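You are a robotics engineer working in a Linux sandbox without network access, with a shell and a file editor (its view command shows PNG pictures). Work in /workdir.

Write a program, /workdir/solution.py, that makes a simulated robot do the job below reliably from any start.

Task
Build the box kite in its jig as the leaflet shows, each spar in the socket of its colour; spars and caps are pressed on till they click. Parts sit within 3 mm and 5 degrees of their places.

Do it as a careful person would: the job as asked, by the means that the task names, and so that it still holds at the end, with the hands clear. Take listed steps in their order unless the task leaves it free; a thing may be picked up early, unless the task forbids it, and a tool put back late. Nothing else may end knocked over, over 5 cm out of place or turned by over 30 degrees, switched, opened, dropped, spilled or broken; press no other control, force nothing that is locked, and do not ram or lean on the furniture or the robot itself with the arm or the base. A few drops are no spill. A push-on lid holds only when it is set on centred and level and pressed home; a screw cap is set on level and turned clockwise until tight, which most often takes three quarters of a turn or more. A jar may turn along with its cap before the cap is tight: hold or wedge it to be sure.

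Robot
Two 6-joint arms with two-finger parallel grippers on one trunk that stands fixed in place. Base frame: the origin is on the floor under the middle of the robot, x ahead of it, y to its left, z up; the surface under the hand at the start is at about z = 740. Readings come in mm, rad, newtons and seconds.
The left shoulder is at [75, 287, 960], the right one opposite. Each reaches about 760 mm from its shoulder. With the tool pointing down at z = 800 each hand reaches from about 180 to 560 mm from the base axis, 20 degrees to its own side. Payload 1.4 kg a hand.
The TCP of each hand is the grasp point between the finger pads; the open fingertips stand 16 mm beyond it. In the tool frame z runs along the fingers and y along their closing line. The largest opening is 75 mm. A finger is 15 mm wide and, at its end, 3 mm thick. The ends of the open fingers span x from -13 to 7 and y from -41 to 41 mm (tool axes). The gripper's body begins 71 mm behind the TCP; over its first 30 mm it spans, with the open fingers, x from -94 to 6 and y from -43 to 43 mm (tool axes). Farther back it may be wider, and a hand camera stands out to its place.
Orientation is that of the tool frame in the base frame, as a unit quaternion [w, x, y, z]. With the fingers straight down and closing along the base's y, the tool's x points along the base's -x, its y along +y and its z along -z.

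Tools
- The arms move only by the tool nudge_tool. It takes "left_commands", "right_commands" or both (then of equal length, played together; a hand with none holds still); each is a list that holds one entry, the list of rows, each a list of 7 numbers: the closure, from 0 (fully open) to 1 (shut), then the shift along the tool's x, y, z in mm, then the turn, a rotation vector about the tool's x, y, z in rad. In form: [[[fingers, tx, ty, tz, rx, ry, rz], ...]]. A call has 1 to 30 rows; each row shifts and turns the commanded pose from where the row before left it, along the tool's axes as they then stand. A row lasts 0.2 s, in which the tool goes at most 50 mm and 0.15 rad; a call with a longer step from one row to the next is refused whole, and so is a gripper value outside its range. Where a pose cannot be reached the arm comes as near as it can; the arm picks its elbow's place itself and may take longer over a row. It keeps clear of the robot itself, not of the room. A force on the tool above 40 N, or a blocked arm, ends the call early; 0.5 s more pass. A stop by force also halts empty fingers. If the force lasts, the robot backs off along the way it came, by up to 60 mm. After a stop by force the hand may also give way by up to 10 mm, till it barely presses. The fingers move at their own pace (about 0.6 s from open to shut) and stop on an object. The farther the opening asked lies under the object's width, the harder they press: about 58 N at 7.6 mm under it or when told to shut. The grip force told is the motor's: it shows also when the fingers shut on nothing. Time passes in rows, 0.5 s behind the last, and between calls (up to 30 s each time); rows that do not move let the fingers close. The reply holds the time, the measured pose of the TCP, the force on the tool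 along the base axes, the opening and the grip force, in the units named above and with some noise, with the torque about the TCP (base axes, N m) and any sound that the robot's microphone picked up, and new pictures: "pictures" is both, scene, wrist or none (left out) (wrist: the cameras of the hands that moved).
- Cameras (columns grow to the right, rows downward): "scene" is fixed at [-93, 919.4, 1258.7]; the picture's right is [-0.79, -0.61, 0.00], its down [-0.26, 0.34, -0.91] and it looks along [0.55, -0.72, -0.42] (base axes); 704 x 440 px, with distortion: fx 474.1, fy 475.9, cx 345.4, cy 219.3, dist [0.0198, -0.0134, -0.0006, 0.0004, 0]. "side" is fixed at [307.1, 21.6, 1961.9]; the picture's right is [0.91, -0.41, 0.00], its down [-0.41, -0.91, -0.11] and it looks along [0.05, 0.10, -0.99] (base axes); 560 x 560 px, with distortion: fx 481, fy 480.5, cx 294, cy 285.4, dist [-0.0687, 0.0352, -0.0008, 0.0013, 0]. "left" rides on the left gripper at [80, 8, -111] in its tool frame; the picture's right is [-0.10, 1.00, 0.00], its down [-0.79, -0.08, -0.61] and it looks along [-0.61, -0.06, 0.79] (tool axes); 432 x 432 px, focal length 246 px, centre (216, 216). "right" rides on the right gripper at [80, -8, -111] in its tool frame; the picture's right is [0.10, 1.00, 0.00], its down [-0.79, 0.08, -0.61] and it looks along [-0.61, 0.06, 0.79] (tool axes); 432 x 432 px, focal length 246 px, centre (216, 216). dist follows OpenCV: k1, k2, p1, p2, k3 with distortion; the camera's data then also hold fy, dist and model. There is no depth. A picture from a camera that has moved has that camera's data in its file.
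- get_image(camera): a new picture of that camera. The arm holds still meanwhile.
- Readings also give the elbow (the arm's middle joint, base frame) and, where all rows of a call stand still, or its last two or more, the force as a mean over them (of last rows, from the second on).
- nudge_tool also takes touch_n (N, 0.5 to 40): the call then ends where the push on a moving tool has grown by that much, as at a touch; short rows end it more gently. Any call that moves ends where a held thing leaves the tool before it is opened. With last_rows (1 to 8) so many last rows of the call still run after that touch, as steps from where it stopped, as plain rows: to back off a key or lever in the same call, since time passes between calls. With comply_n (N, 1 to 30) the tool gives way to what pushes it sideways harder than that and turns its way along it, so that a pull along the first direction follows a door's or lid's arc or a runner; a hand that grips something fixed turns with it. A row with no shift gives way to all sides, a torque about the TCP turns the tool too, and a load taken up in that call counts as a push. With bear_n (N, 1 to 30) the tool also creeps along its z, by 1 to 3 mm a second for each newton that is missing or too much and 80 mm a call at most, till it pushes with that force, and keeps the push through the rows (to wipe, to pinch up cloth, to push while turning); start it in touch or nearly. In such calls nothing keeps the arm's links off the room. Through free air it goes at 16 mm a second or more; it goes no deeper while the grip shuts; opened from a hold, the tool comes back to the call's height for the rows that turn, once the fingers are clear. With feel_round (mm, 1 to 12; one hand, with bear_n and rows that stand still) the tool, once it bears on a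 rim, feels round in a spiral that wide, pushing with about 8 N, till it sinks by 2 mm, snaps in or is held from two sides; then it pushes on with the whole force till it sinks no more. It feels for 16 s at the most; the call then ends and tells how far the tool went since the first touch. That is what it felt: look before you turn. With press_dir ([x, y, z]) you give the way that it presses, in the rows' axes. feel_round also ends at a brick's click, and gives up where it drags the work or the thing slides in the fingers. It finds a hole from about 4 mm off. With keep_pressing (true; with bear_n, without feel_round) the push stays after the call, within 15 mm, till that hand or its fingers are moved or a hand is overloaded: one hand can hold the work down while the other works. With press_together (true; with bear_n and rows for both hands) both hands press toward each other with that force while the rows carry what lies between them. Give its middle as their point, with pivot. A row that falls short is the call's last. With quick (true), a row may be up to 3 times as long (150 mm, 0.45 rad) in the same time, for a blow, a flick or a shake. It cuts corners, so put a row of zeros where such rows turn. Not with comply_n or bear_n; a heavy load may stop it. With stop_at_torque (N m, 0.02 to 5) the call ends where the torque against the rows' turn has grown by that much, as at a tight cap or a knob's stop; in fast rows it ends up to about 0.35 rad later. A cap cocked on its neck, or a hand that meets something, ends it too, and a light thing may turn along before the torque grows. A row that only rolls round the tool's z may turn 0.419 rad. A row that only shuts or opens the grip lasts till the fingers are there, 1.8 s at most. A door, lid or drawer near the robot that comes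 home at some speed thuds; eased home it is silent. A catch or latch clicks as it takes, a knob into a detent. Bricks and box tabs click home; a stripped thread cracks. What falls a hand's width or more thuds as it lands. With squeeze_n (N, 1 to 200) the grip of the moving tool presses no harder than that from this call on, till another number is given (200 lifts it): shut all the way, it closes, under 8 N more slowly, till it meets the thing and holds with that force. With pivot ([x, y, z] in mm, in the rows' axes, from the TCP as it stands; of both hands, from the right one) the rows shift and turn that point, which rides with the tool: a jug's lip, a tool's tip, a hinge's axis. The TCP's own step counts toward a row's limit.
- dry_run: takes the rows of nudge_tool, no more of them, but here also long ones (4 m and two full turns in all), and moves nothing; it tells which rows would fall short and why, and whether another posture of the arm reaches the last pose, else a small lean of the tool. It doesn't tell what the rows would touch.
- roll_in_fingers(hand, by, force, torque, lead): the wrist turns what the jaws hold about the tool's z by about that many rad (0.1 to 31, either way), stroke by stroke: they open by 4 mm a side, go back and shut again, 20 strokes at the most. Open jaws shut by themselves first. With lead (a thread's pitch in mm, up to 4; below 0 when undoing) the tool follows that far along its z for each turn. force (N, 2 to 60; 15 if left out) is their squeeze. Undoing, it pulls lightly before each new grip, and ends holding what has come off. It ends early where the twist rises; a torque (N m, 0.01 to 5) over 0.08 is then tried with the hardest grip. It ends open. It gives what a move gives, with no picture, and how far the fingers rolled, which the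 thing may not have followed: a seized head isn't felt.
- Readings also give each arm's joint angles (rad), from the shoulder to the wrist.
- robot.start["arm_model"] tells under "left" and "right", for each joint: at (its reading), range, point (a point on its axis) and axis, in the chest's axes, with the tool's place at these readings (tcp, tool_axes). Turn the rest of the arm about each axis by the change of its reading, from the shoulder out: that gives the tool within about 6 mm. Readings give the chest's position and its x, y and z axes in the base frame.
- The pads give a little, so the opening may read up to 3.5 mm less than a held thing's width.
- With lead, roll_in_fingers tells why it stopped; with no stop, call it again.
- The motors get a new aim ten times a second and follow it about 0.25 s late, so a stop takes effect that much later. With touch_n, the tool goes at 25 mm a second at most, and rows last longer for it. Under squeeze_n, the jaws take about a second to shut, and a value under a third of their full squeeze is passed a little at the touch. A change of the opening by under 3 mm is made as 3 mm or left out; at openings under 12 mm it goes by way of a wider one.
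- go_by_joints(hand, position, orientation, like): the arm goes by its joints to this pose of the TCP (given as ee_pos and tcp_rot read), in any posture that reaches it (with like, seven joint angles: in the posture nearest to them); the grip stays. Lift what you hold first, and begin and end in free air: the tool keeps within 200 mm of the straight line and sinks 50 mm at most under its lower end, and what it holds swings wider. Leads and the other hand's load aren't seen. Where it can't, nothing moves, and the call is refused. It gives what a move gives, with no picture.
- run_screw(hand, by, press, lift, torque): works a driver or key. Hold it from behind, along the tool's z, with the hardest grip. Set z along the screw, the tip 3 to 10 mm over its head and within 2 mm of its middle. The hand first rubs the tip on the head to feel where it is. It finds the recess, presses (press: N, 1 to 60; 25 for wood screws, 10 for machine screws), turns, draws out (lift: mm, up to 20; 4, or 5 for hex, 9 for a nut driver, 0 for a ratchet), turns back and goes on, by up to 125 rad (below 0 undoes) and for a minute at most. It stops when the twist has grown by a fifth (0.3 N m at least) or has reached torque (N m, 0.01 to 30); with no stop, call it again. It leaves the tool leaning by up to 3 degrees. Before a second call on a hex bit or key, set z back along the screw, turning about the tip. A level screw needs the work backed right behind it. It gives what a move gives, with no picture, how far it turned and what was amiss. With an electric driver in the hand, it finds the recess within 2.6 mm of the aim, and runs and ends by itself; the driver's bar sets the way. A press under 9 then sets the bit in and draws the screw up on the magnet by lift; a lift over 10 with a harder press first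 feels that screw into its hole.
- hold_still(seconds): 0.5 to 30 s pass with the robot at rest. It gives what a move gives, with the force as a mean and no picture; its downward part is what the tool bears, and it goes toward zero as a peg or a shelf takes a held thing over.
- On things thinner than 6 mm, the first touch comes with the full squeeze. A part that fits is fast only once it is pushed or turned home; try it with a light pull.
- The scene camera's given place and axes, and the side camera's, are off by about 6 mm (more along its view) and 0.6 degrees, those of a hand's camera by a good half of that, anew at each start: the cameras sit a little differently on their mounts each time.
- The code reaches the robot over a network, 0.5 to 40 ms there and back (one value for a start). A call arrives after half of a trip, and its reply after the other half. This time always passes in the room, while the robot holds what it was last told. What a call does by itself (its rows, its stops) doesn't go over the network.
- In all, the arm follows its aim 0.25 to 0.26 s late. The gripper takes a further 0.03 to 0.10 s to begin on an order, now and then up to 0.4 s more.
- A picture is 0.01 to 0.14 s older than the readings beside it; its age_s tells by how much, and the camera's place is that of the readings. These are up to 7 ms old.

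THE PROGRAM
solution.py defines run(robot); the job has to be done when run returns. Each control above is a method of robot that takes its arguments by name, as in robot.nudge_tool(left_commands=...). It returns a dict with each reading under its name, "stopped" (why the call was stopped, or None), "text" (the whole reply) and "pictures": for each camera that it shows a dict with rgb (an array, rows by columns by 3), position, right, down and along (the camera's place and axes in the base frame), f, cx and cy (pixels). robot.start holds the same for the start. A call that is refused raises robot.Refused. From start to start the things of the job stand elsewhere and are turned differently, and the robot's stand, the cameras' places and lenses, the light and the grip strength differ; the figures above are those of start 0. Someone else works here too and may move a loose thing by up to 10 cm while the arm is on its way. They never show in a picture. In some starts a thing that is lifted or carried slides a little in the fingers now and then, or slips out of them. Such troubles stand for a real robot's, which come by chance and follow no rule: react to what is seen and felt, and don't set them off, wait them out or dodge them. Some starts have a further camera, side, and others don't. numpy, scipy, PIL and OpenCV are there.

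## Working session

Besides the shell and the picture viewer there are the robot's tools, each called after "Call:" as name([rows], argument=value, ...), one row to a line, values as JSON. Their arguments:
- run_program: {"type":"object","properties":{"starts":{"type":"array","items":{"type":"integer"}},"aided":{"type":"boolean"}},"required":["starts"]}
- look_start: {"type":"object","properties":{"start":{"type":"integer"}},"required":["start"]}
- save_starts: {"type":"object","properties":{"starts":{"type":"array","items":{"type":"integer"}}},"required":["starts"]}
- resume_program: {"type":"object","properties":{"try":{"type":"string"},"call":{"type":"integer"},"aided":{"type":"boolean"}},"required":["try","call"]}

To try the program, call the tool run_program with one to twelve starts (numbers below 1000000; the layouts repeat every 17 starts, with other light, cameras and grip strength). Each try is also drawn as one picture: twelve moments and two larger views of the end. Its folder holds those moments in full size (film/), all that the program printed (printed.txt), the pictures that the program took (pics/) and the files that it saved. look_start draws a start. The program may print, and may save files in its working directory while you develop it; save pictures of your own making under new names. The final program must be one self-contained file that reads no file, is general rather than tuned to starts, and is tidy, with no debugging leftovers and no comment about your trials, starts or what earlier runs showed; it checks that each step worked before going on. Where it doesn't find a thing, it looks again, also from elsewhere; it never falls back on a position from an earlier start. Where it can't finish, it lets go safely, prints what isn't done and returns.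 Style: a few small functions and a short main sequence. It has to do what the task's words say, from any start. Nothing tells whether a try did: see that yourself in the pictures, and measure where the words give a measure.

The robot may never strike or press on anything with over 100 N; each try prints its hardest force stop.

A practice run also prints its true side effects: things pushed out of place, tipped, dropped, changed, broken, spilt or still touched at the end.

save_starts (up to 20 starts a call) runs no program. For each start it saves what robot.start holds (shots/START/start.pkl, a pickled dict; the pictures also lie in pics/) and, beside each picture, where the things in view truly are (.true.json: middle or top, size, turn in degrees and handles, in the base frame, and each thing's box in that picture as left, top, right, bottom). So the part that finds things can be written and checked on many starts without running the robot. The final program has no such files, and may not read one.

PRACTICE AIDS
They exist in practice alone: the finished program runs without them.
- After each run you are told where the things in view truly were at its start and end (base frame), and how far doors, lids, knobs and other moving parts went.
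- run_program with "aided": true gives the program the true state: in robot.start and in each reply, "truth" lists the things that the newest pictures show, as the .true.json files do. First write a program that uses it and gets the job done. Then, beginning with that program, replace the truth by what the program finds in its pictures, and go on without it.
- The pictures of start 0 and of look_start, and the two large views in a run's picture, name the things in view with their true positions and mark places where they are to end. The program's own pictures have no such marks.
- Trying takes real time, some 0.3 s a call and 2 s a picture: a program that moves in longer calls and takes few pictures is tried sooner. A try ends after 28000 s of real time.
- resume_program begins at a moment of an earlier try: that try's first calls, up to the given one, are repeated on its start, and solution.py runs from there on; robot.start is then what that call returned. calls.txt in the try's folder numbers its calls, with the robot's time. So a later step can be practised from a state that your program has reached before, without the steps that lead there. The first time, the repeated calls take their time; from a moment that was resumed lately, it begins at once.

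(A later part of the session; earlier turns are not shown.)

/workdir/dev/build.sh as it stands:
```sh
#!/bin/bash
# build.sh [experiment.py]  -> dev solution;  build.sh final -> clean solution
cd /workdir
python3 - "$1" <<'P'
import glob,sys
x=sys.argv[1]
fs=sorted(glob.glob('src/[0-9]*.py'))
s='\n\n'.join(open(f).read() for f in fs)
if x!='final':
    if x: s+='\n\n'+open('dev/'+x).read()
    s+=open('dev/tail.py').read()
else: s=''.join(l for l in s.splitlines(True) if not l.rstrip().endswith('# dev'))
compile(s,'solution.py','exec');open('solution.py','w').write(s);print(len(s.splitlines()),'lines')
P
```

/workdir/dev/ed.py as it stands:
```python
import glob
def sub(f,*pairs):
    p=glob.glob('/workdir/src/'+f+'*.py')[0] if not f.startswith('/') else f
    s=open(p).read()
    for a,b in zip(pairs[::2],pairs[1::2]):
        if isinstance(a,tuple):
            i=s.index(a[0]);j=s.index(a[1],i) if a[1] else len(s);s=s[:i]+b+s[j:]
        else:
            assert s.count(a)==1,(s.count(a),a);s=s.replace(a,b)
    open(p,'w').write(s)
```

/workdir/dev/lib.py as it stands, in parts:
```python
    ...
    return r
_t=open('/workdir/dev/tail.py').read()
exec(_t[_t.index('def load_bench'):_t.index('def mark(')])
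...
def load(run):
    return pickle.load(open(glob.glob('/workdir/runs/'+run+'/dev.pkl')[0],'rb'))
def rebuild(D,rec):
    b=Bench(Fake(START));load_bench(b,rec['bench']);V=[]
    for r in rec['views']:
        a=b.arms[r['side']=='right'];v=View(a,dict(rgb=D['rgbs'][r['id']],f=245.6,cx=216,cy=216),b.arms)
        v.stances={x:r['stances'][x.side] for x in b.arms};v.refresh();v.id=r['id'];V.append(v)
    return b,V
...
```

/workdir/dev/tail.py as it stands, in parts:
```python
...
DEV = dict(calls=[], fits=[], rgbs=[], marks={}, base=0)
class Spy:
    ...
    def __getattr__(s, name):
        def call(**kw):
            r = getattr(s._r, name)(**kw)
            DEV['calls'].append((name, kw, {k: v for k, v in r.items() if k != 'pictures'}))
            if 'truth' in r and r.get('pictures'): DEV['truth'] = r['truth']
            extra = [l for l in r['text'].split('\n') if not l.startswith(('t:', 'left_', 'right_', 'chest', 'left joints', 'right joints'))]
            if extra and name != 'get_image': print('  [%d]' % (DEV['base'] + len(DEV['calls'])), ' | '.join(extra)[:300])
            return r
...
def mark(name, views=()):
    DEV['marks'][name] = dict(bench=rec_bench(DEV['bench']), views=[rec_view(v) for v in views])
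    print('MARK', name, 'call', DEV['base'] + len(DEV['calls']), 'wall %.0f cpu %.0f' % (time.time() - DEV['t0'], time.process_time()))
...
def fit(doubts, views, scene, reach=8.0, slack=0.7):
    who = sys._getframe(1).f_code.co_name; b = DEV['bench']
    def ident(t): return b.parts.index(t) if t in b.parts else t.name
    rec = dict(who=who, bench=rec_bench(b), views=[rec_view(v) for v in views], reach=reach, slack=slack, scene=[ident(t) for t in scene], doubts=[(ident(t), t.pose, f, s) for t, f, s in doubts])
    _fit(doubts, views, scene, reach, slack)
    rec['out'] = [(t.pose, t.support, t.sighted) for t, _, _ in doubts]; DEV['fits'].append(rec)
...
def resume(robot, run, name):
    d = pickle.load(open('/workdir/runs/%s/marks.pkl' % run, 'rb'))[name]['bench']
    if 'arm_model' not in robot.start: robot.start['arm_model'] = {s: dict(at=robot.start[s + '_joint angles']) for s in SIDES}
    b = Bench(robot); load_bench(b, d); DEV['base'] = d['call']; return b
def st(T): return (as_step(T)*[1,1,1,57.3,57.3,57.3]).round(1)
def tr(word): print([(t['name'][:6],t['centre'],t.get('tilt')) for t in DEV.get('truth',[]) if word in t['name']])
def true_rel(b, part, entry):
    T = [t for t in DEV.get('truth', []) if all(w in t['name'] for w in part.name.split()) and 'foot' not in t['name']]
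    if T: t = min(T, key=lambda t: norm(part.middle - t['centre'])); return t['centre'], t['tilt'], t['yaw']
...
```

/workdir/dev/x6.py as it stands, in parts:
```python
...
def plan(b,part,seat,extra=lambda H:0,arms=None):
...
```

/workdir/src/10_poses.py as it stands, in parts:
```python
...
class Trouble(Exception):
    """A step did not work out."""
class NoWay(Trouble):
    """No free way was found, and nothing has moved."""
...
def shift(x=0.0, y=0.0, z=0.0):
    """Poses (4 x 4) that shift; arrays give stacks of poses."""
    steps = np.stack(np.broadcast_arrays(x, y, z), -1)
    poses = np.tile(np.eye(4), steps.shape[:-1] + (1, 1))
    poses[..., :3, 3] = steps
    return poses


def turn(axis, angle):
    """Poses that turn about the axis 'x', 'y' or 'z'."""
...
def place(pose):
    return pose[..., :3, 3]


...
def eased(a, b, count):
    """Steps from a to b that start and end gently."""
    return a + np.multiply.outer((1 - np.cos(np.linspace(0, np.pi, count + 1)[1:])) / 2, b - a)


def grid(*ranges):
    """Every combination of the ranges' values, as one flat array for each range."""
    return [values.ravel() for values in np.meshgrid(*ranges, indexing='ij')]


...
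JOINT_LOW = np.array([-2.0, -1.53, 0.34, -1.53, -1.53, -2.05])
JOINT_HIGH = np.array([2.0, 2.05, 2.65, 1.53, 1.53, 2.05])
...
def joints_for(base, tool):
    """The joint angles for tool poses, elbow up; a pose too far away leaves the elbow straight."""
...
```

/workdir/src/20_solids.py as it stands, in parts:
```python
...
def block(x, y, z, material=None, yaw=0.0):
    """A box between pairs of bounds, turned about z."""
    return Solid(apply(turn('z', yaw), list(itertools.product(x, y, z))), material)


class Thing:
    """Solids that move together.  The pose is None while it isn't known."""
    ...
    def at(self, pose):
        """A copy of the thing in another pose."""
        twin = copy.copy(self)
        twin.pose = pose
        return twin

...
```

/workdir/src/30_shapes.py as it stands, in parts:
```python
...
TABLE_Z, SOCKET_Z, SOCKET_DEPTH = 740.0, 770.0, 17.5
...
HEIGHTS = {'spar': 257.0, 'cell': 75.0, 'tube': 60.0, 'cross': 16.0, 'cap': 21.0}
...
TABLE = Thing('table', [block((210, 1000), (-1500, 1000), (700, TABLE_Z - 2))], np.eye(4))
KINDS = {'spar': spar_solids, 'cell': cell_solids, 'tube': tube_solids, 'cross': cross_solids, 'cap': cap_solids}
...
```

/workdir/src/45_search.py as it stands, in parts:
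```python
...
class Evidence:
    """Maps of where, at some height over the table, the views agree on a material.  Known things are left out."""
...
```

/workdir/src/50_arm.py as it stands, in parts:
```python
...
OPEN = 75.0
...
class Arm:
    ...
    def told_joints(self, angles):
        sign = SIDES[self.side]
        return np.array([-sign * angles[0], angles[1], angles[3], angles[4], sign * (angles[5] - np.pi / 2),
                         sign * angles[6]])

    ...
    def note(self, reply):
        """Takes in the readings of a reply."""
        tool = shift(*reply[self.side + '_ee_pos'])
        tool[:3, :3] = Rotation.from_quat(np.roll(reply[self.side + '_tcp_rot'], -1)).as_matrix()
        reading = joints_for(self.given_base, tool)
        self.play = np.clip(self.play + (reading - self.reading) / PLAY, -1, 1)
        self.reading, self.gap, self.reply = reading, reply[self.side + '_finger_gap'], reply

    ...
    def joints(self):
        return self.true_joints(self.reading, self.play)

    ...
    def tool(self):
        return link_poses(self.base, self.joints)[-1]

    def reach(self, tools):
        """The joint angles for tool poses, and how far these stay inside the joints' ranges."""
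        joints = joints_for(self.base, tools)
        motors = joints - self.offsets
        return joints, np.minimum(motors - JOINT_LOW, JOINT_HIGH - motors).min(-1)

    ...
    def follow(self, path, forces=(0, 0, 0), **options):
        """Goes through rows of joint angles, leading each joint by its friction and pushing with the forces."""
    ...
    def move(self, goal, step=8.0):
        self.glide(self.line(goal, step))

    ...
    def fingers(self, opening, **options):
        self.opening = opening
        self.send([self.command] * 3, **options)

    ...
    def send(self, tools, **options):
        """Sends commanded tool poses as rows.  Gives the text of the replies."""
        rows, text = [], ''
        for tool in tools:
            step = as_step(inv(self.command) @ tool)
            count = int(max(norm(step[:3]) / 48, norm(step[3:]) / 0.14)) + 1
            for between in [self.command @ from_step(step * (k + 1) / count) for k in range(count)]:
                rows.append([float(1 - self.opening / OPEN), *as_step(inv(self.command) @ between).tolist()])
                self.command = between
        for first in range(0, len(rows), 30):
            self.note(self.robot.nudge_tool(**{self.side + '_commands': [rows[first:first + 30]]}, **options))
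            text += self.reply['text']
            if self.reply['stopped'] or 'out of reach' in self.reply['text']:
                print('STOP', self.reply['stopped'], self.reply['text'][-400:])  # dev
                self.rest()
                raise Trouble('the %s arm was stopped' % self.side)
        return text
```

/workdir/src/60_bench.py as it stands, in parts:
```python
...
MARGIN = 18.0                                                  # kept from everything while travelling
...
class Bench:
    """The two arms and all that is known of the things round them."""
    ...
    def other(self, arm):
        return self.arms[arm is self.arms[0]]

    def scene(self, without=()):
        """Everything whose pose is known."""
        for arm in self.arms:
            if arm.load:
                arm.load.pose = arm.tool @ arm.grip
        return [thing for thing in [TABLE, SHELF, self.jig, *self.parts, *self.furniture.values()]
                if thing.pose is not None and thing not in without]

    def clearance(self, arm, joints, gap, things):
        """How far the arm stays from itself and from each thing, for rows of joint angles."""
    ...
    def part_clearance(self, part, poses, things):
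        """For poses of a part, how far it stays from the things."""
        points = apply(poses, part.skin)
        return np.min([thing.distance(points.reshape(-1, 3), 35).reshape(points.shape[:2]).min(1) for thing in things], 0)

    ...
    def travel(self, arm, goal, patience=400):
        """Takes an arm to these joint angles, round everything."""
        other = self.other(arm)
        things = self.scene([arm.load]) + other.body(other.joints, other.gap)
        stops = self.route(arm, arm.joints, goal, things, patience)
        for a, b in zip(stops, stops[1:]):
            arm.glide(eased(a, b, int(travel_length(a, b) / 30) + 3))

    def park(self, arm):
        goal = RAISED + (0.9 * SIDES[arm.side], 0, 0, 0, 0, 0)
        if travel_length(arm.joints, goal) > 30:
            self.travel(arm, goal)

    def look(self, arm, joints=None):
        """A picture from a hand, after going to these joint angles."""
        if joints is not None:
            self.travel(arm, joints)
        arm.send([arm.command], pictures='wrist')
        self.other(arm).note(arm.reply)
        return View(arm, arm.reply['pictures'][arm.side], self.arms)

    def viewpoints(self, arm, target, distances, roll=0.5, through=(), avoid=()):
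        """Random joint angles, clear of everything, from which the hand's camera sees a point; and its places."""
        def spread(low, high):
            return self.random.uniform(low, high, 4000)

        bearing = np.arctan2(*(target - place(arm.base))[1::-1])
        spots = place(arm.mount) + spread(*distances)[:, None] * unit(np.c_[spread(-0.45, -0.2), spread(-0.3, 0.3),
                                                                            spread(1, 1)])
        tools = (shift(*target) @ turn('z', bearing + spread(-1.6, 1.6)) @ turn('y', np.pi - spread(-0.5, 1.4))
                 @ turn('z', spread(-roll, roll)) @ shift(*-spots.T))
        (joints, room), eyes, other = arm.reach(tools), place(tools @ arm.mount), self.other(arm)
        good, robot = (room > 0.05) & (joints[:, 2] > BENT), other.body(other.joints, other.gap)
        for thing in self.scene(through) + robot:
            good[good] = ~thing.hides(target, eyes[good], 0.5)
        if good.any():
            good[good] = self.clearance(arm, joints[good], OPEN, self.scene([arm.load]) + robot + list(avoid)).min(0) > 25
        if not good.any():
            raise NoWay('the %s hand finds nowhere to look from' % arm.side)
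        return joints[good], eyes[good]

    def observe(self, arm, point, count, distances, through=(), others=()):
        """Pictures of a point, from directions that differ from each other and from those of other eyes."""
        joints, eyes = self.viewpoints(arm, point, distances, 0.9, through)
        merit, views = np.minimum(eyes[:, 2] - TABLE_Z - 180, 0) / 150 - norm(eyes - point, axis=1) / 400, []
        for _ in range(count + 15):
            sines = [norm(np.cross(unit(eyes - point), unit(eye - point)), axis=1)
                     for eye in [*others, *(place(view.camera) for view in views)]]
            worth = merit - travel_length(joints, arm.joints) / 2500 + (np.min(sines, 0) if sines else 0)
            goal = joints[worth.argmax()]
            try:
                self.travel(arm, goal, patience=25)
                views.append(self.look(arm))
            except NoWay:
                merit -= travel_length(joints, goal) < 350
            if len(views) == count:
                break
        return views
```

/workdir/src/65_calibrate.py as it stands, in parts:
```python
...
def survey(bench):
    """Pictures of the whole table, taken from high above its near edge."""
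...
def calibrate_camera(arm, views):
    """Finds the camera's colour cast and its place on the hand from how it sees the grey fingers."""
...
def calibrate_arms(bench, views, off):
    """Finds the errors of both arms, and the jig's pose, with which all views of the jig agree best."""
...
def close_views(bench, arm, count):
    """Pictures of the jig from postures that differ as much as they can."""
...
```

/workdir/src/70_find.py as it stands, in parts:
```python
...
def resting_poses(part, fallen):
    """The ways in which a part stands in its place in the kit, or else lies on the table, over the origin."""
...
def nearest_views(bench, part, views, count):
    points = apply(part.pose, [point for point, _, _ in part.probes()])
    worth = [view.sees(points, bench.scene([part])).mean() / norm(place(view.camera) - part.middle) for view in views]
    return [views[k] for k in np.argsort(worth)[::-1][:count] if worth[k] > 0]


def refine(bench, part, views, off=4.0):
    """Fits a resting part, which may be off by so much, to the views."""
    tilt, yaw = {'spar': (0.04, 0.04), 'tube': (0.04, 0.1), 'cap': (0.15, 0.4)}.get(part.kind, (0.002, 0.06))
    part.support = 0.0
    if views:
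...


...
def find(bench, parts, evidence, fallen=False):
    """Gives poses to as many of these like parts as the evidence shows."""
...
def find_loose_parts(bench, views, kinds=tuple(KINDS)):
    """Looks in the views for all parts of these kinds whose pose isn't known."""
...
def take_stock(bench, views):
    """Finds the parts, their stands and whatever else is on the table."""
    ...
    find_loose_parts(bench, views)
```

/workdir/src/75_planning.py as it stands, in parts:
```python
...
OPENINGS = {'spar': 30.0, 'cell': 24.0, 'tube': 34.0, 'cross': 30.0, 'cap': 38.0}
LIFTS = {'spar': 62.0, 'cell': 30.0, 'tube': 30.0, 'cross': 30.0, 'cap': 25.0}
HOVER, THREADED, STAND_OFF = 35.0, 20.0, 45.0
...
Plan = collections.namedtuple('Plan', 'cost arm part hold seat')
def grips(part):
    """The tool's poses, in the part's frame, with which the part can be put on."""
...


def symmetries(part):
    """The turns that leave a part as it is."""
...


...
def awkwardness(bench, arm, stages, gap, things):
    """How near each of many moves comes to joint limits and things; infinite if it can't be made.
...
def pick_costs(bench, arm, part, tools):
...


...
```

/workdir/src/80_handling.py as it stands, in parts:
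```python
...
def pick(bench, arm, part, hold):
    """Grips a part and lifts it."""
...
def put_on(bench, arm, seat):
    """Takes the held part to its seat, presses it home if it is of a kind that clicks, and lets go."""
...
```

Call:
resume_program(try="023_start0", call=333, aided=true)

```text
start 0: the program ran to its end; ended at 1405 s after 167 calls; force stops 0; side effects: none; picture: runs/024_start0/film.png
truly, at the start (base frame, mm): spacer tube middle [444.0, -102.0, 778.0], turned -95.0 degrees; spacer tube middle [441.0, -145.0, 778.0], turned -95.0 degrees; spacer tube middle [437.0, -189.0, 778.0], turned -95.0 degrees; spacer tube middle [434.0, -233.0, 778.0], turned -95.0 degrees; red sail cell middle [329.0, 305.0, 777.0], turned -99.0 degrees; yellow sail cell middle [519.0, 346.0, 777.0], turned -92.0 degrees; head cross middle [321.0, 513.0, 748.0], turned 114.0 degrees; red long spar middle [572.0, -100.0, 876.0], turned -66.0 degrees; end cap middle [261.0, 37.0, 748.0], turned 165.0 degrees; yellow long spar middle [608.0, -181.0, 876.0], turned -66.0 degrees; end cap middle [298.0, 88.0, 748.0], turned 56.0 degrees; green long spar middle [554.0, -60.0, 876.0], turned -66.0 degrees; end cap middle [366.0, -19.0, 749.0], turned 63.0 degrees; blue long spar middle [590.0, -140.0, 876.0], turned -66.0 degrees; end cap middle [258.0, 141.0, 749.0], turned 45.0 degrees; red rung middle [326.0, -448.0, 782.0], turned -90.0 degrees
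truly, at the end (base frame, mm): spacer tube middle [486.0, 50.0, 875.0], turned -13.0 degrees; spacer tube middle [355.0, 180.0, 875.0], turned -26.0 degrees; spacer tube middle [356.0, 50.0, 875.0], turned 18.0 degrees; spacer tube middle [485.0, 179.0, 875.0], turned -149.0 degrees; red sail cell middle [421.0, 115.0, 807.0], turned -90.0 degrees; yellow sail cell middle [421.0, 115.0, 942.0], turned -90.0 degrees; head cross middle [421.0, 115.0, 988.0], turned 0.0 degrees; red long spar middle [355.0, 179.0, 881.0], turned 20.0 degrees; end cap middle [486.0, 50.0, 1008.0], turned -115.0 degrees; yellow long spar middle [356.0, 49.0, 881.0], turned -70.0 degrees; end cap middle [485.0, 180.0, 1008.0], turned 133.0 degrees; green long spar middle [486.0, 50.0, 881.0], turned -70.0 degrees; end cap middle [366.0, -19.0, 749.0], turned 63.0 degrees; blue long spar middle [485.0, 180.0, 881.0], turned -40.0 degrees; end cap middle [258.0, 141.0, 749.0], turned 45.0 degrees; foot cross middle [420.0, 115.0, 759.0], turned -90.0 degrees
0.1  0.1] lifted 1.1
  sight 3 grip [ 1.2  0.1  0.7  0.8  0.2 -0.6] 0.59 934 kite [0.3 1.5 1.1 0.1 0.1 0.1] 0.55 496 rel [-0.7 -0.1 16.7  0.1  0.8 -0.4] true ([420.0, 115.0, 1065.0], 0, -90.0)
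1.3 0.3   in [ -1.1  -0.2 -20.6]
  down 0.0 [-0.2 -1.5  0.3]
([420.0, 115.0, 943.0], 0, -90.0)
MARK yellow cell call 393 wall 197 cpu 6
cross left -3.24 [  0.   0. 210.] [-23.9  -23.9   16.16] 25.0
  relook [0.1 0.7 0.6] [-0.  -0.1 -0. ] 0.87 671 [0.3 0.6 0.6] 0.81 353
  at [-1.5  0.3  1.1  0.2 -0.1 -0.2] gap 9.0 [ 0.1  1.   0.9 -0.1  0.3 -0.1] lifted 9.0
  sight 3 grip [-0.8 -0.4  0.3  0.2 -0.3  0.2] 0.66 752 kite [ 0.4 -0.4  0.5  0.  -0.1 -0.4] 0.6 1059 rel [ 0.  -0.9 16.8  0.3 -0.   0.2] true ([419.0, 114.0, 1035.0], 0, 0.0)
2.4 1.5 0.9   in [  0.6   0.3 -20.6]
  down 0.0 [0.3 0.3 0.1]
([420.0, 115.0, 988.0], 0, 0.0)
MARK cross call 428 wall 296 cpu 9
cap left -2.53 [ 65.  65. 226.] [-8.46  0.   14.08] 70.0
  relook [-0.3 -0.2  0. ] [-0.7  2.9  1. ] 0.84 67 [-0.3 -0.   0. ] 0.74 36
  at [2.3 0.3 1.8 0.4 0.5 0.1] gap 14.8 [ 0.   1.8  0.7  0.1 -0.4 -0.1] lifted 14.8
  sight 3 grip [ 1.1 -0.1  1.3 -0.2 -0.2  0.6] 0.83 60 kite [ 0.9 -0.7  0.9  0.1 -0.2 -0.4] 0.51 1331 rel [ 0.7  1.1 14.9  0.1  0.2  0.3] true ([486.0, 180.0, 1035.0], 2, 133.0)
0.0   in [  1.3  -0.1 -11. ]
  push 3 False [ 2.1 -0.   1.7] [0.8, 1.6, 5.5] 14.4
  push 6 False [ 2.  -0.2  0.5] [-4.5, 0.3, 7.3] 14.4
  push 9 False [ 1.8 -0.  -0.9] [-3.7, -1.8, 8.8] 14.4
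  push 12 False [ 1.5  0.3 -2.2] [0.3, 0.9, 12.9] 14.4
  [457] heard: snap
  push 15 True [ 0.8  0.1 -3.5] [-2.8, 1.3, 15.1] 14.4
([486.0, 179.0, 1008.0], 0, 132.0)
cap right -2.43 [ 65. -65. 226.] [-9.  0. 11.] 90.0
  relook [ 0.1  0.4 -0.3] [ 0.8 -0.3  0.2] 0.75 50 [ 0.2  0.4 -0.2] 0.66 34
  at [-1.7  0.  -1.1 -0.2 -0.3  0.1] gap 14.8 [-2.3 -1.6 -1.6  0.2 -0.3 -0.3] lifted 14.8
  sight 3 grip [ 0.2  0.7 -0.6 -0.   0.8 -0. ] 0.55 35 kite [-1.1  0.   0.1 -0.1  0.3 -0.6] 0.61 861 rel [ 2.1  0.4 16.2  0.5  0.5  1.1] true ([485.0, 52.0, 1036.0], 1, -114.0)
1.0   in [ 1.8  0.2 -3.6]
  push 3 False [1.3 0.1 1.1] [-2.4, -1.1, 5.2] 14.8
  push 4 False [1.1 0.1 0.8] [-2.3, -1.7, 5.3] 14.8
  push 3 False [ 0.9 -0.   1.1] [-0.4, -1.0, 4.3] 14.8
  push 6 False [ 1.  -0.1  0.1] [-1.1, -0.7, 8.5] 14.8
  push 9 False [ 0.8 -0.2 -1.1] [-1.9, -1.4, 10.0] 14.8
  push 12 False [ 0.9 -0.5 -2.6] [-2.2, -0.3, 12.9] 14.8
  [496] heard: snap
  push 15 True [ 0.3 -0.1 -4.6] [-1.4, -1.4, 17.1] 14.8
([486.0, 50.0, 1008.0], 0, -115.0)
MARK end call 500 wall 806 cpu 16
```

```bash
cd /workdir/dev; cat > x8.py <<'E'
def run(robot):
    b=resume(robot,'024_start0','end');a=b.arms[1]
    g=a.tool@shift(z=45);a.move(g@shift(z=-20),2.5);a.move(shift(z=1.5)@g,2.5);a.fingers(0);print(a.gap)
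    q=a.aim
    try:
        for f in range(3,34,3):
            a.follow([q]*4,np.outer(np.linspace(f-3,f,5)[1:],(0,0,-1)))
            print(f,(place(a.tool)-place(g)).round(1),a.reply['right_wrist_force'],(joints_for(a.given_base,a.command)-a.reading).round(2),norm(place(a.command)-place(a.tool)).round())
        a.follow([q]*20,np.outer(eased(33,0,20),(0,0,-1)))
    except Trouble: print('after',(place(a.tool)-place(g)).round(1),st(inv(g)@a.tool),a.reply['right_wrist_force'])
    b.look(a);tr('spar');a.fingers(38);a.move(g@shift(z=-45));print(st(inv(g@shift(z=-45))@a.tool),a.trim*1000)
    for k in range(2):
        b.park(a);print(a.trim*1000,a.friction*1000);b.observe(a,place(b.jig.pose)+(0,0,300),1,(200,400));print(a.trim*1000,a.friction*1000)
E
sed -i "s/print('STOP', self.reply\['stopped'\], self.reply\['text'\]\[-400:\])/print('STOP', self.reply['stopped'])/" ../src/50_arm.py; ./build.sh x8.py
```

```text
1305 lines
```

Call:
resume_program(try="024_start0", call=500, aided=true)

```text
start 0: the program ran to its end; ended at 1465 s after 27 calls; force stops 0; side effects: none; picture: runs/025_start0/film.png
truly, at the start (base frame, mm): spacer tube middle [444.0, -102.0, 778.0], turned -95.0 degrees; spacer tube middle [441.0, -145.0, 778.0], turned -95.0 degrees; spacer tube middle [437.0, -189.0, 778.0], turned -95.0 degrees; spacer tube middle [434.0, -233.0, 778.0], turned -95.0 degrees; red sail cell middle [329.0, 305.0, 777.0], turned -99.0 degrees; yellow sail cell middle [519.0, 346.0, 777.0], turned -92.0 degrees; head cross middle [321.0, 513.0, 748.0], turned 114.0 degrees; red long spar middle [572.0, -100.0, 876.0], turned -66.0 degrees; end cap middle [261.0, 37.0, 748.0], turned 165.0 degrees; yellow long spar middle [608.0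, -181.0, 876.0], turned -66.0 degrees; end cap middle [298.0, 88.0, 748.0], turned 56.0 degrees; green long spar middle [554.0, -60.0, 876.0], turned -66.0 degrees; end cap middle [366.0, -19.0, 749.0], turned 63.0 degrees; blue long spar middle [590.0, -140.0, 876.0], turned -66.0 degrees; end cap middle [258.0, 141.0, 749.0], turned 45.0 degrees; red rung middle [326.0, -448.0, 782.0], turned -90.0 degrees
truly, at the end (base frame, mm): spacer tube middle [486.0, 51.0, 875.0], turned -12.0 degrees; spacer tube middle [354.0, 180.0, 875.0], turned -25.0 degrees; spacer tube middle [356.0, 49.0, 875.0], turned 18.0 degrees; spacer tube middle [484.0, 180.0, 875.0], turned -149.0 degrees; red sail cell middle [420.0, 116.0, 807.0], turned -90.0 degrees; yellow sail cell middle [420.0, 115.0, 942.0], turned -90.0 degrees; head cross middle [420.0, 115.0, 988.0], turned 1.0 degrees; red long spar middle [354.0, 179.0, 881.0], turned 20.0 degrees; end cap middle [486.0, 51.0, 1008.0], turned -114.0 degrees; yellow long spar middle [356.0, 49.0, 881.0], turned -70.0 degrees; end cap middle [484.0, 181.0, 1008.0], turned 134.0 degrees; green long spar middle [486.0, 51.0, 881.0], turned -69.0 degrees; end cap middle [366.0, -19.0, 749.0], turned 63.0 degrees; blue long spar middle [484.0, 181.0, 881.0], turned -40.0 degrees; end cap middle [258.0, 141.0, 749.0], turned 45.0 degrees; foot cross middle [420.0, 115.0, 759.0], turned -89.0 degrees
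14.8
3 [0.4 1.2 2.6] [-4.5, -1.9, 3.8] [ 0.01  0.03  0.    0.05 -0.02  0.  ] 34.0
6 [0.7 1.8 1.4] [-3.4, -2.8, 8.4] [ 0.01  0.05  0.02  0.1  -0.02 -0.  ] 56.0
9 [0.6 1.7 0.5] [-3.5, -2.6, 10.2] [ 0.01  0.07  0.03  0.15 -0.02 -0.  ] 79.0
12 [ 0.5  1.8 -1.4] [-3.1, -3.1, 12.8] [ 0.01  0.09  0.05  0.2  -0.02 -0.  ] 101.0
15 [ 0.9  2.  -2.4] [-2.5, -1.6, 16.5] [ 0.01  0.1   0.07  0.25 -0.02 -0.  ] 123.0
18 [ 0.9  2.  -3.2] [-3.3, -2.8, 17.4] [ 0.02  0.12  0.08  0.29 -0.02 -0.  ] 146.0
21 [ 0.2  1.8 -9.2] [-0.3, -2.3, 21.3] [ 0.02  0.14  0.09  0.34 -0.02 -0.  ] 163.0
24 [  0.1   1.7 -12. ] [-0.4, -0.1, 22.9] [ 0.02  0.15  0.11  0.38 -0.02 -0.01] 182.0
27 [  0.1   1.6 -13.1] [-5.0, -2.5, 25.7] [ 0.02  0.17  0.12  0.43 -0.02 -0.01] 204.0
  [513] stops so far: 1 | stopped in row 4 (right hand): the arm was blocked; the commanded pose is now the measured one
STOP stopped in row 4 (right hand): the arm was blocked; the commanded pose is now the measured one
  [514] stops so far: 1
after [-1.5  2.3  2.5] [-2.5  1.9  2.  -1.  -0.6 -0.6] [2.6, 1.3, 0.4]
  [515] stops so far: 1
[('red lo', [354.0, 179.0, 881.0], 0), ('yellow', [356.0, 49.0, 881.0], 0), ('green ', [486.0, 51.0, 881.0], 0), ('blue l', [484.0, 181.0, 881.0], 0)]
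  [516] stops so far: 1
  [517] stops so far: 1
[ 2.3  1.5  5.5 -0.1  0.1  0.3] [  7.99   0.47 -10.11   9.13  -7.79  -4.84]
  [518] stops so far: 1
  [519] stops so far: 1
[ 7.98  1.35 -8.18  7.2  -6.93 -4.77] [ 6.22 10.7  11.27 11.23 10.19  7.27]
  [520] stops so far: 1
  [521] stops so far: 1
  [522] stops so far: 1
[ 6.08  1.09 -6.26  6.95 -5.64 -3.11] [ 4.67 10.48  9.69 11.43 11.24  5.91]
  [523] stops so far: 1
  [524] stops so far: 1
[ 5.34  1.4  -4.93  5.03 -4.31 -2.6 ] [ 5.27 10.22 10.78  9.86 10.15  6.33]
  [525] stops so far: 1
  [526] stops so far: 1
  [527] stops so far: 1
[ 4.51  1.65 -4.54  5.22 -3.77 -1.16] [ 4.59 10.42 10.47  9.7  10.6   7.51]
MARK end call 527 wall 168 cpu 3
```

```bash
cd /workdir/dev; python3 - <<'E'
from ed import sub
sub('50','''        self.aim, self.drag = self.joints, np.zeros(6)
''','''        self.aim, self.drag, self.trim = self.joints, np.zeros(6), np.zeros(6)
''',
('''        self.reading = self.told_joints(''','''        limbs = [(link'''),'''        self.reading, self.play = np.zeros(6), np.zeros(6)
        self.opening, self.load, self.grip = OPEN, None, None
''',('''        self.note(robot.start)

''','''    def told_pose'''),'''        self.note(robot.start)

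''')
sub('80','HARDEST_PRESS = 28','HARDEST_PRESS = 27')
sub('30',"""        self.kind, self.colour, self.height, self.seat = kind, colour, HEIGHTS[kind], None
""","""        self.kind, self.colour, self.height = kind, colour, HEIGHTS[kind]
        self.seat = self.last_seen = None
""","""        return place(self.pose @ shift(z=self.height / 2))
""","""        return place(self.pose @ shift(z=self.height / 2))

    def lose(self):
        if self.pose is not None:
            self.last_seen, self.pose, self.seat = self.middle, None, None
""")
sub('65','''            views.append(bench.look(arm, np.clip(arm.reach(tool)[0], JOINT_LOW + 0.1, JOINT_HIGH - 0.1)))
''','''            joints = np.clip(arm.reach(tool)[0], JOINT_LOW + 0.1, JOINT_HIGH - 0.1)
            if bench.clearance(arm, joints[None], OPEN, bench.scene()).min() > MARGIN:
                views.append(bench.look(arm, joints))
''','''        bench.park(bench.other(arm))
        for bearing''','''        bench.park(bench.other(arm))
        arm.opening = OPEN
        for bearing''')
sub('70',('def resting_poses','def nearest_views'),'''def resting_poses(part):
    """The ways in which a part may stand or lie on the table, over the origin."""
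    def lying(count):
        return (shift(z=TABLE_Z + part.high[0] + 1) @ turn('z', np.linspace(0, 2 * np.pi, count, endpoint=False))
                @ turn('y', np.pi / 2) @ shift(z=-part.height / 2))

    if part.kind in ('cell', 'cross'):
        return [shift(z=TABLE_Z) @ turn('z', np.linspace(0, np.pi / 2, 24, endpoint=False))]
    if part.kind == 'cap':
        return [lying(1)]
    return [shift(z=[TABLE_Z + 8]), lying({'spar': 150, 'tube': 30}[part.kind])]


''',('def find(bench','def find_holder'),'''def find(bench, parts, evidence):
    """Gives poses to as many of these like parts, where they have none, as the evidence shows."""
    scout, found = copy.copy(parts[0]), []
    passable = ['rack', 'board'] + ['clutter'] * (scout.kind in ('cell', 'cross'))
    solid = bench.scene([TABLE] + [bench.furniture.get(name) for name in passable])
    for rests in resting_poses(scout):
        guesses = evidence.guesses(scout, rests, 40, 6 if scout.kind == 'spar' else 3)
        for pose in [pose for pose in guesses if bench.part_clearance(scout, pose[None], solid)[0] > -3][:len(parts) + 3]:
            scout.pose = pose
            views = nearest_views(bench, scout, evidence.views, 6)
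            (orient_cap if scout.kind == 'cap' else refine)(bench, scout, views)
            found.append((scout.support * len(views) / (len(views) + 0.5), scout.pose, scout.middle))
    print('  find', scout.name, [(round(float(s), 2), m.round().astype(int).tolist()) for s, _, m in sorted(found, key=lambda each: -each[0])[:len(parts) + 2]])  # dev
    for support, pose, middle in sorted(found, key=lambda each: -each[0]):
        missing = [part for part in parts if part.pose is None]
        new = all(part.pose is None or norm(part.middle - middle) > 12 for part in parts)
        if missing and new and support > (0.62 if scout.kind == 'tube' else 0.5):
            missing[0].pose = pose


''',('def find_loose_parts','def take_stock'),'''def find_loose_parts(bench, views, kinds=tuple(KINDS)):
    """Looks in the views for all parts of these kinds whose pose isn't known."""
    evidence = Evidence(views, [part for part in bench.parts if part.seat is not None])
    for name in dict.fromkeys(part.name for part in bench.parts if part.kind in kinds and part.pose is None):
        find(bench, [part for part in bench.parts if part.name == name and part.seat is None], evidence)


''')
sub('75',('def pick_costs','def place_costs'),'''def pick_costs(bench, arm, part, tools, things):
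    """The cost of coming to each of the tool poses with open fingers and of lifting the part from there."""
    stages = [tools, tools @ shift(z=-STAND_OFF / 2), tools @ shift(z=-STAND_OFF)]
    others = [thing for thing in things if thing is not part]
    return (awkwardness(bench, arm, stages, OPENINGS[part.kind], things)
            + awkwardness(bench, arm, [shift(z=LIFTS[part.kind]) @ tools], OPENINGS[part.kind], others))


''','part.pose @ holds)','part.pose @ holds, bench.scene())','''    return min((plan for plan in plans if np.isfinite(plan.cost)), key=lambda plan: plan.cost, default=None)
''','''    return cheapest(plans)


def any_pick(bench, parts, things):
    """The least awkward way to pick up one of the parts, if only to lay it elsewhere, or None."""
    plans = []
    for arm, part in itertools.product(bench.arms, parts):
        holds = grips(part)
        if part.kind not in ('cell', 'cross'):
            lean, roll = grid(np.radians(range(0, 360, 10)), np.radians(range(-60, 91, 30)) if part.kind == 'cap' else 0)
            holds = shift(z=part.height / 2) @ turn('y', lean) @ turn('z', roll) @ shift(z=-10)
        holds = np.concatenate(symmetries(part)[:, None] @ holds)
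        costs = pick_costs(bench, arm, part, part.pose @ holds, things)
        skew, slant = holds[:, 2, 1]**2, (part.pose @ holds)[:, 2, :2]**2
        costs += skew * (6.5 - 6 * skew) + slant @ (1, 8)
        plans.append(Plan(costs.min(), arm, part, holds[costs.argmin()], None))
    return cheapest(plans)


def better_place(bench, arm, rest, things):
    """A pose on the table, for the held part that rests like this, from which it is easier to build in."""
    part, (x, y, yaw) = arm.load, bench.random.uniform((270, -450, 0), (560, 550, 2 * np.pi), (2500, 3)).T
    poses = shift(x, y) @ turn('z', yaw) @ rest
    costs = pick_costs(bench, arm, part, poses @ inv(arm.grip), things)
    costs[bench.part_clearance(part, poses, [thing for thing in things if thing is not TABLE]) < 25] = np.inf
    poses, costs = poses[np.isfinite(costs)], costs[np.isfinite(costs)]
    if not len(poses):
        raise NoWay('there is no place to lay the %s' % part.name)
    holds = np.concatenate(symmetries(part)[:, None] @ grips(part))
    tools = poses @ holds[(rest @ holds)[:, 2, 2].argmin()]
    again = [pick_costs(bench, each, part, tools @ turn('z', yaw), things) + 2 * abs(yaw) + (each.side == 'left')
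             for each in bench.arms for yaw in (0, -1.2, 1.2)]
    return poses[(costs + np.minimum(np.min(again, 0), 10)).argmin()]
''','def best_plan','''def cheapest(plans):
    return min((plan for plan in plans if np.isfinite(plan.cost)), key=lambda plan: plan.cost, default=None)


def best_plan''')
sub('80','''        part.pose = None
''','''        part.lose()
''','''    arm.move(shift(z=slide - way) @ tool @ shift(z=-STAND_OFF), 5)
''','''    arm.move(shift(z=slide - way) @ tool @ shift(z=-STAND_OFF), 5)


def confirm(bench, arm, part):
    """Looks whether a part sits in its seat."""
    for eye in (arm, bench.other(arm), arm):
        bench.park(bench.other(eye))
        eye.opening, seen = OPEN, part.at(part.pose)
        views = bench.observe(eye, part.middle, 2, (220, 450), [part])
        if views:
            fit([(seen, shift(*part.middle), (1.5, 1.5, 3, 0.005, 0.005, 0.01))], views, bench.scene([part]), reach=6)
            print('  confirm', len(views), (seen.middle - part.middle).round(1), round(seen.support, 2), seen.sighted, true_rel(bench, part, 0))  # dev
            if seen.support > 0.4 and norm(seen.middle - part.middle) < 4:
                return
    part.lose()
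    raise Trouble('the %s is not seen in its seat' % part.name)


def inspect(bench, arm, part):
    """Looks closely at how a part lies."""
    bench.park(bench.other(arm))
    arm.opening = OPEN
    views = bench.observe(arm, part.middle, 3, (170, 300), [part])
    if views:
        (orient_cap if part.kind == 'cap' else refine)(bench, part, views)
        print('  inspect', len(views), round(part.support, 2), part.middle.round(1), np.degrees([np.arccos(part.pose[2, 2]), np.arctan2(part.pose[1, 2], part.pose[0, 2])]).round(), true_rel(bench, part, 0))  # dev
        if part.support < 0.5:
            part.lose()
            raise Trouble('the %s is not where it should be' % part.name)


def lay_down(bench, arm, things):
    """Lays the held part on the table."""
    part = arm.load
    spins = symmetries(part)
    rests = resting_poses(part)[-1][0] @ spins
    rest = rests[(rests[:, 2, :3] @ (arm.tool @ arm.grip)[2, :3]).argmax()]
    tool = better_place(bench, arm, rest, things) @ inv(arm.grip)
    bench.travel(arm, arm.reach(shift(z=LIFTS[part.kind]) @ tool)[0])
    arm.move(shift(z=-1) @ tool, 2.5)
    arm.load, part.pose = None, arm.tool @ arm.grip
    arm.fingers(OPENINGS[part.kind])
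    arm.move(tool @ shift(z=-STAND_OFF), 5)
''')
E
cat > ../src/90_main.py <<'E'
# ---------------------------------------------------------------- the job

# the leaflet's steps: which parts, and how high over the sockets' mouths they sit
STEPS = [('spar', -SOCKET_DEPTH), ('red cell', 0.0), ('tube', 75.0), ('yellow cell', 135.0), ('cross', 210.0),
         ('cap', 227.5)]


def get_ready(bench):
    """Learns the arms' errors and finds everything on the table."""
    for arm in bench.arms:
        arm.rest()
    wide = survey(bench)
    for arm in bench.arms:
        calibrate_camera(arm, wide)
    for off in (10, 5):
        calibrate_arms(bench, wide, off)
    take_stock(bench, wide)
    views = wide + [view for arm in bench.arms[::-1] for view in close_views(bench, arm, 8)]
    for off in (6, 3):
        calibrate_arms(bench, views, off)
    for part in bench.parts:
        if part.pose is not None:
            refine(bench, part, nearest_views(bench, part, views, 8))
    take_stock(bench, wide)
    mark('cal2', views)  # dev


def search(bench, missing):
    """Looks over the table anew, and from new places, most of all where the missing parts were last seen."""
    views = survey(bench)
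    for arm in bench.arms[::-1]:
        bench.park(bench.other(arm))
        for part in missing:
            x, y = part.last_seen[:2] if part.last_seen is not None else bench.random.uniform((250, -400), (700, 500))
            views += bench.observe(arm, np.array([x, y, TABLE_Z + 20]), 3, (250, 500), bench.parts + [bench.jig])
    for part in bench.parts:
        if part.seat is None:
            part.lose()
    take_stock(bench, views)


def move_closer(bench, plan, things):
    pick(bench, plan.arm, plan.part, plan.hold)
    lay_down(bench, plan.arm, [thing for thing in things if thing is not plan.part])
    inspect(bench, plan.arm, plan.part)


def clear_the_way(bench):
    """Lays aside a cap that the finished kite would bar from the hands.  Tells whether there was none."""
    kite = [Thing('kite', [block((-73, 73), (-73, 73), (0, 250))], bench.jig.pose)]
    for cap in [part for part in bench.parts if part.kind == 'cap' and part.pose is not None]:
        later = any_pick(bench, [cap], bench.scene([part for part in bench.parts if part.kind != 'cap']) + kite)
        now = any_pick(bench, [cap], bench.scene())
        print('  clear', cap.middle.round(), now and round(now.cost, 1), later and round(later.cost, 1))  # dev
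        if now and (not later or later.cost > now.cost + 2):
            move_closer(bench, now, bench.scene() + kite)
            return False
    return True


def build_in(bench, name, height):
    """Does the next thing towards one of the leaflet's steps.  Tells whether the step is done."""
    parts = [part for part in bench.parts if name in part.name and part.seat is None]
    known = [part for part in parts if part.pose is not None]
    if not parts:
        return True
    if plan := best_plan(bench, known, height):
        print(plan.part.name, plan.arm.side, round(plan.cost, 2), plan.part.middle.round(), place(plan.seat), place(plan.hold).round(), np.degrees(np.arccos(-plan.hold[2, 2])).round())  # dev
        pick(bench, plan.arm, plan.part, plan.hold)
        put_on(bench, plan.arm, plan.seat)
        confirm(bench, plan.arm, plan.part)
    elif plan := any_pick(bench, known, bench.scene()):
        print('relocate', plan.part.name, plan.arm.side, round(plan.cost, 2), plan.part.middle.round())  # dev
        move_closer(bench, plan, bench.scene())
    else:
        search(bench, parts)
    mark('%s %d' % (name, len(DEV['marks'])))  # dev
    return False


def persist(bench, step, *details):
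    """Goes on with a step, through troubles, till it is done."""
    for _ in range(12):
        try:
            if step(bench, *details):
                return
        except Trouble as trouble:
            print('trouble:', trouble)
            if any(arm.load for arm in bench.arms):
                raise
    raise Trouble('too many tries have failed')


def run(robot):
    bench = Bench(robot)
    get_ready(bench)
    persist(bench, clear_the_way)
    for step in STEPS:
        persist(bench, build_in, *step)
    for arm in bench.arms:
        bench.park(arm)
E
python3 - <<'E'
from ed import sub
sub('60','''        joints, eyes = self.viewpoints(arm, point, distances, 0.9, through)
''','''        joints, eyes = self.viewpoints(arm, point, distances, 0.9, through)
''','''        if not good.any():
            raise NoWay('the %s hand finds nowhere to look from' % arm.side)
''','','''range(count + 15):''','''range(min(count + 15, len(joints))):''',', through=(), avoid=()):',', through=()):',' + robot + list(avoid))',' + robot)')
sub('/workdir/dev/tail.py',"'left joints', 'right joints'","'left joints', 'right joints', 'stops so'")
E
cat > x9.py <<'E'
def run(robot):
    bench=resume(robot,'024_start0','end')
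    for p in bench.parts:
        if p.kind=='cap' and p.seat is not None: p.seat[2,3]=227.5;p.pose=bench.jig.pose@p.seat
    for a in bench.arms: a.rest()
    for step in STEPS: persist(bench, build_in, *step)
    for arm in bench.arms: bench.park(arm)
E
./build.sh x9.py
```

```text
1482 lines
```

Call:
resume_program(try="024_start0", call=500, aided=true)

```text
start 0: the program ran to its end; ended at 1444 s after 12 calls; force stops 0; side effects: bk cap2 is still touched; picture: runs/026_start0/film.png
truly, at the start (base frame, mm): spacer tube middle [444.0, -102.0, 778.0], turned -95.0 degrees; spacer tube middle [441.0, -145.0, 778.0], turned -95.0 degrees; spacer tube middle [437.0, -189.0, 778.0], turned -95.0 degrees; spacer tube middle [434.0, -233.0, 778.0], turned -95.0 degrees; red sail cell middle [329.0, 305.0, 777.0], turned -99.0 degrees; yellow sail cell middle [519.0, 346.0, 777.0], turned -92.0 degrees; head cross middle [321.0, 513.0, 748.0], turned 114.0 degrees; red long spar middle [572.0, -100.0, 876.0], turned -66.0 degrees; end cap middle [261.0, 37.0, 748.0], turned 165.0 degrees; yellow long spar middle [608.0, -181.0, 876.0], turned -66.0 degrees; end cap middle [298.0, 88.0, 748.0], turned 56.0 degrees; green long spar middle [554.0, -60.0, 876.0], turned -66.0 degrees; end cap middle [366.0, -19.0, 749.0], turned 63.0 degrees; blue long spar middle [590.0, -140.0, 876.0], turned -66.0 degrees; end cap middle [258.0, 141.0, 749.0], turned 45.0 degrees; red rung middle [326.0, -448.0, 782.0], turned -90.0 degrees
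truly, at the end (base frame, mm): spacer tube middle [486.0, 50.0, 875.0], turned -13.0 degrees; spacer tube middle [355.0, 180.0, 875.0], turned -26.0 degrees; spacer tube middle [356.0, 50.0, 875.0], turned 18.0 degrees; spacer tube middle [485.0, 179.0, 875.0], turned -149.0 degrees; red sail cell middle [421.0, 115.0, 807.0], turned -90.0 degrees; yellow sail cell middle [421.0, 115.0, 942.0], turned -90.0 degrees; head cross middle [421.0, 115.0, 988.0], turned 0.0 degrees; red long spar middle [355.0, 179.0, 881.0], turned 20.0 degrees; end cap middle [486.0, 50.0, 1008.0], turned -115.0 degrees; yellow long spar middle [356.0, 49.0, 881.0], turned -70.0 degrees; end cap middle [485.0, 180.0, 1008.0], turned 133.0 degrees; end cap middle [366.0, -19.0, 774.0], turned 64.0 degrees; end cap middle [258.0, 141.0, 749.0], turned 45.0 degrees; parts board middle [418.0, -157.0, 752.0], turned -93.0 degrees; foot cross middle [420.0, 115.0, 759.0], turned -90.0 degrees; spar stand middle [577.0, -122.0, 768.0], turned -66.0 degrees
relocate cap right 1.32 [364. -19. 749.]
  relook [ 0.1  0.1 -0.3] [-0.5 -1.2 -3.7] 0.88 64 [-0.3  0.  -0.4] 0.82 30
  at [ 0.6 -0.1  0.2 -0.2  0.2  0.2] gap 14.4 [ 2.   0.5 -1.1 -0.2  0.3  0. ] lifted 14.4
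trouble: there is no place to lay the cap
Traceback (most recent call last):
  File "solution.py", line 1479, in run
    try: _run(Spy(robot))
         ~~~~^^^^^^^^^^^^
  File "solution.py", line 1418, in run
    for step in STEPS: persist(bench, build_in, *step)
                       ~~~~~~~^^^^^^^^^^^^^^^^^^^^^^^^
  File "solution.py", line 1394, in persist
    if step(bench, *details):
       ~~~~^^^^^^^^^^^^^^^^^
  File "solution.py", line 1383, in build_in
    move_closer(bench, plan, bench.scene())
    ~~~~~~~~~~~^^^^^^^^^^^^^^^^^^^^^^^^^^^^
  File "solution.py", line 1353, in move_closer
    lay_down(bench, plan.arm, [thing for thing in things if thing is not plan.part])
    ~~~~~~~~^^^^^^^^^^^^^^^^^^^^^^^^^^^^^^^^^^^^^^^^^^^^^^^^^^^^^^^^^^^^^^^^^^^^^^^^
  File "solution.py", line 1302, in lay_down
    tool = better_place(bench, arm, rest, things) @ inv(arm.grip)
           ~~~~~~~~~~~~^^^^^^^^^^^^^^^^^^^^^^^^^^
  File "solution.py", line 1160, in better_place
    raise NoWay('there is no place to lay the %s' % part.name)
<run_path>.NoWay: there is no place to lay the cap
MARK end call 512 wall 26 cpu 7
```

```bash
cd /workdir/dev; python3 - <<'E'
from ed import sub
sub('70','''    def lying(count):
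''','''    def lying(count, tilt=np.pi / 2):
''',"@ turn('y', np.pi / 2) @ shift(z=-part.height / 2))","@ turn('y', tilt) @ shift(z=-part.height / 2))","[lying(1)]","[lying(1, np.radians([90, 123]))]")
sub('75',('def better_place',None),'''def better_place(bench, arm, things):
    """A pose on the table for the held part, from which it can be taken from above and stood up."""
    part, (x, y, yaw) = arm.load, bench.random.uniform((270, -450, 0), (560, 550, 2 * np.pi), (2500, 3)).T
    rests = np.concatenate(resting_poses(part)[-1][:2, None] @ symmetries(part))
    steepness = (rests @ inv(arm.grip))[:, 2, 2]
    spots = shift(x, y) @ turn('z', yaw)
    poses = spots @ bench.random.choice(rests[steepness < steepness.min() + 0.1], len(spots))
    costs = pick_costs(bench, arm, part, poses @ inv(arm.grip), things)
    free = np.isfinite(costs) & (bench.part_clearance(part, poses, [each for each in things if each is not TABLE]) > 25)
    if not free.any():
        raise NoWay('there is no place to lay the %s' % part.name)
    tools = spots[free] @ shift(z=TABLE_Z + 18) @ turn('y', np.pi)
    again = [pick_costs(bench, each, part, tools @ turn('z', roll), things) + 3 * abs(roll) + (each.side == 'left')
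             for each in bench.arms for roll in (0, -1.2, 1.2)]
    print('  better', free.sum(), (costs[free] + np.minimum(np.min(again, 0), 10)).min().round(2))  # dev
    return poses[free][(costs[free] + np.minimum(np.min(again, 0), 10)).argmin()]
''')
E
cat > d7.py <<'E'
from lib import *
D=load('026_start0');b,V=rebuild(D,dict(bench=D['marks']['end']['bench'],views=[]))
a=b.arms[1];print(a.tool,a.grip)
t=time.time();p=better_place(b,a,b.scene([a.load]));print(p,p@inv(a.grip),time.time()-t)
E
python3 d7.py
```

```text
[[ -0.34  -0.9    0.28 362.23]
 [ -0.7    0.44   0.56 -22.74]
 [ -0.63  -0.    -0.77 781.3 ]
 [  0.     0.     0.     1.  ]] [[ 0.94 -0.   -0.34  5.55]
 [ 0.    1.    0.    0.  ]
 [ 0.34 -0.    0.94 -1.03]
 [ 0.    0.    0.    1.  ]]
  better 9 1.22
[[  -0.46    0.54    0.71  502.54]
 [   0.29    0.84   -0.45 -245.15]
 [  -0.84    0.     -0.54  754.27]
 [   0.      0.      0.      1.  ]] [[  -0.67    0.54    0.51  506.8 ]
 [   0.43    0.84   -0.33 -247.85]
 [  -0.61   -0.     -0.8   756.81]
 [   0.      0.      0.      1.  ]] 0.6893088817596436
```

```bash
cd /workdir/dev; python3 - <<'E'
from ed import sub
sub('75','''    poses = spots @ bench.random.choice(rests[steepness < steepness.min() + 0.1], len(spots))
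    costs = pick_costs(bench, arm, part, poses @ inv(arm.grip), things)
''','''    poses = spots @ bench.random.choice(rests[steepness < steepness.min() + 0.25], len(spots))
    tools = shift(z=3) @ poses @ inv(arm.grip)
    costs = pick_costs(bench, arm, part, tools, things) + 8 * tools[:, 2, 1]**2 - 3 * poses[:, 2, 2]
''')
sub('80',('''    spins = symmetries(part)''','''    bench.travel(arm, arm.reach(shift(z=LIFTS'''),'''    tool = better_place(bench, arm, things) @ inv(arm.grip)
''')
E
cat >> d7.py <<'E'
part=a.load
rests = np.concatenate(resting_poses(part)[-1][:2, None] @ symmetries(part))
s=(rests @ inv(a.grip))[:, 2, 2];print(s)
for k in np.flatnonzero(s<s.min()+.25):
    T=shift(450,-300,3)@rests[k]@inv(a.grip);q,r=a.reach(T);print(k,r,b.clearance(a,q[None],38,[TABLE]).ravel())
E
python3 d7.py
```

```text
[[ -0.34  -0.9    0.28 362.23]
 [ -0.7    0.44   0.56 -22.74]
 [ -0.63  -0.    -0.77 781.3 ]
 [  0.     0.     0.     1.  ]] [[ 0.94 -0.   -0.34  5.55]
 [ 0.    1.    0.    0.  ]
 [ 0.34 -0.    0.94 -1.03]
 [ 0.    0.    0.    1.  ]]
  better 10 2.57
[[  -0.46    0.54    0.71  502.54]
 [   0.29    0.84   -0.45 -245.15]
 [  -0.84    0.     -0.54  754.27]
 [   0.      0.      0.      1.  ]] [[  -0.67    0.54    0.51  506.8 ]
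 [   0.43    0.84   -0.33 -247.85]
 [  -0.61   -0.     -0.8   756.81]
 [   0.      0.      0.      1.  ]] 0.6255121231079102
[-0.34 -0.33 -0.32 -0.29 -0.26 -0.22 -0.17 -0.12 -0.06 -0.    0.06  0.11  0.17  0.21  0.26  0.29  0.32  0.33  0.34  0.33  0.32  0.29  0.26  0.22  0.17  0.12  0.06  0.   -0.06 -0.11 -0.17 -0.21 -0.26
 -0.29 -0.32 -0.33 -0.8  -0.79 -0.78 -0.76 -0.73 -0.7  -0.66 -0.61 -0.56 -0.51 -0.47 -0.42 -0.37 -0.33 -0.3  -0.27 -0.25 -0.23 -0.23 -0.23 -0.25 -0.27 -0.29 -0.33 -0.37 -0.41 -0.46 -0.51 -0.56 -0.61
 -0.65 -0.69 -0.73 -0.76 -0.78 -0.79]
36 0.36674178332186047 [35.   5.6]
37 0.3643754665557286 [35.    2.75]
38 0.3571130306835939 [35.    0.02]
39 0.34510485760359755 [35.   -2.42]
40 0.32863789838904145 [35.  -4.5]
41 0.3081981782961072 [35.   -6.15]
42 0.2845720137635577 [35.   -7.33]
43 0.2589834780946614 [35. -8.]
44 0.23322892472113432 [35.  -8.6]
64 0.23218336830966857 [35.  -8.6]
65 0.2578729708595686 [35. -8.]
66 0.28350112999221855 [35.   -7.35]
67 0.307239800115914 [35.   -6.18]
68 0.32783777162385785 [35.   -4.53]
69 0.3444895572977331 [35.   -2.47]
70 0.35669700917673364 [35.   -0.04]
71 0.3641659739381762 [35.    2.68]
```

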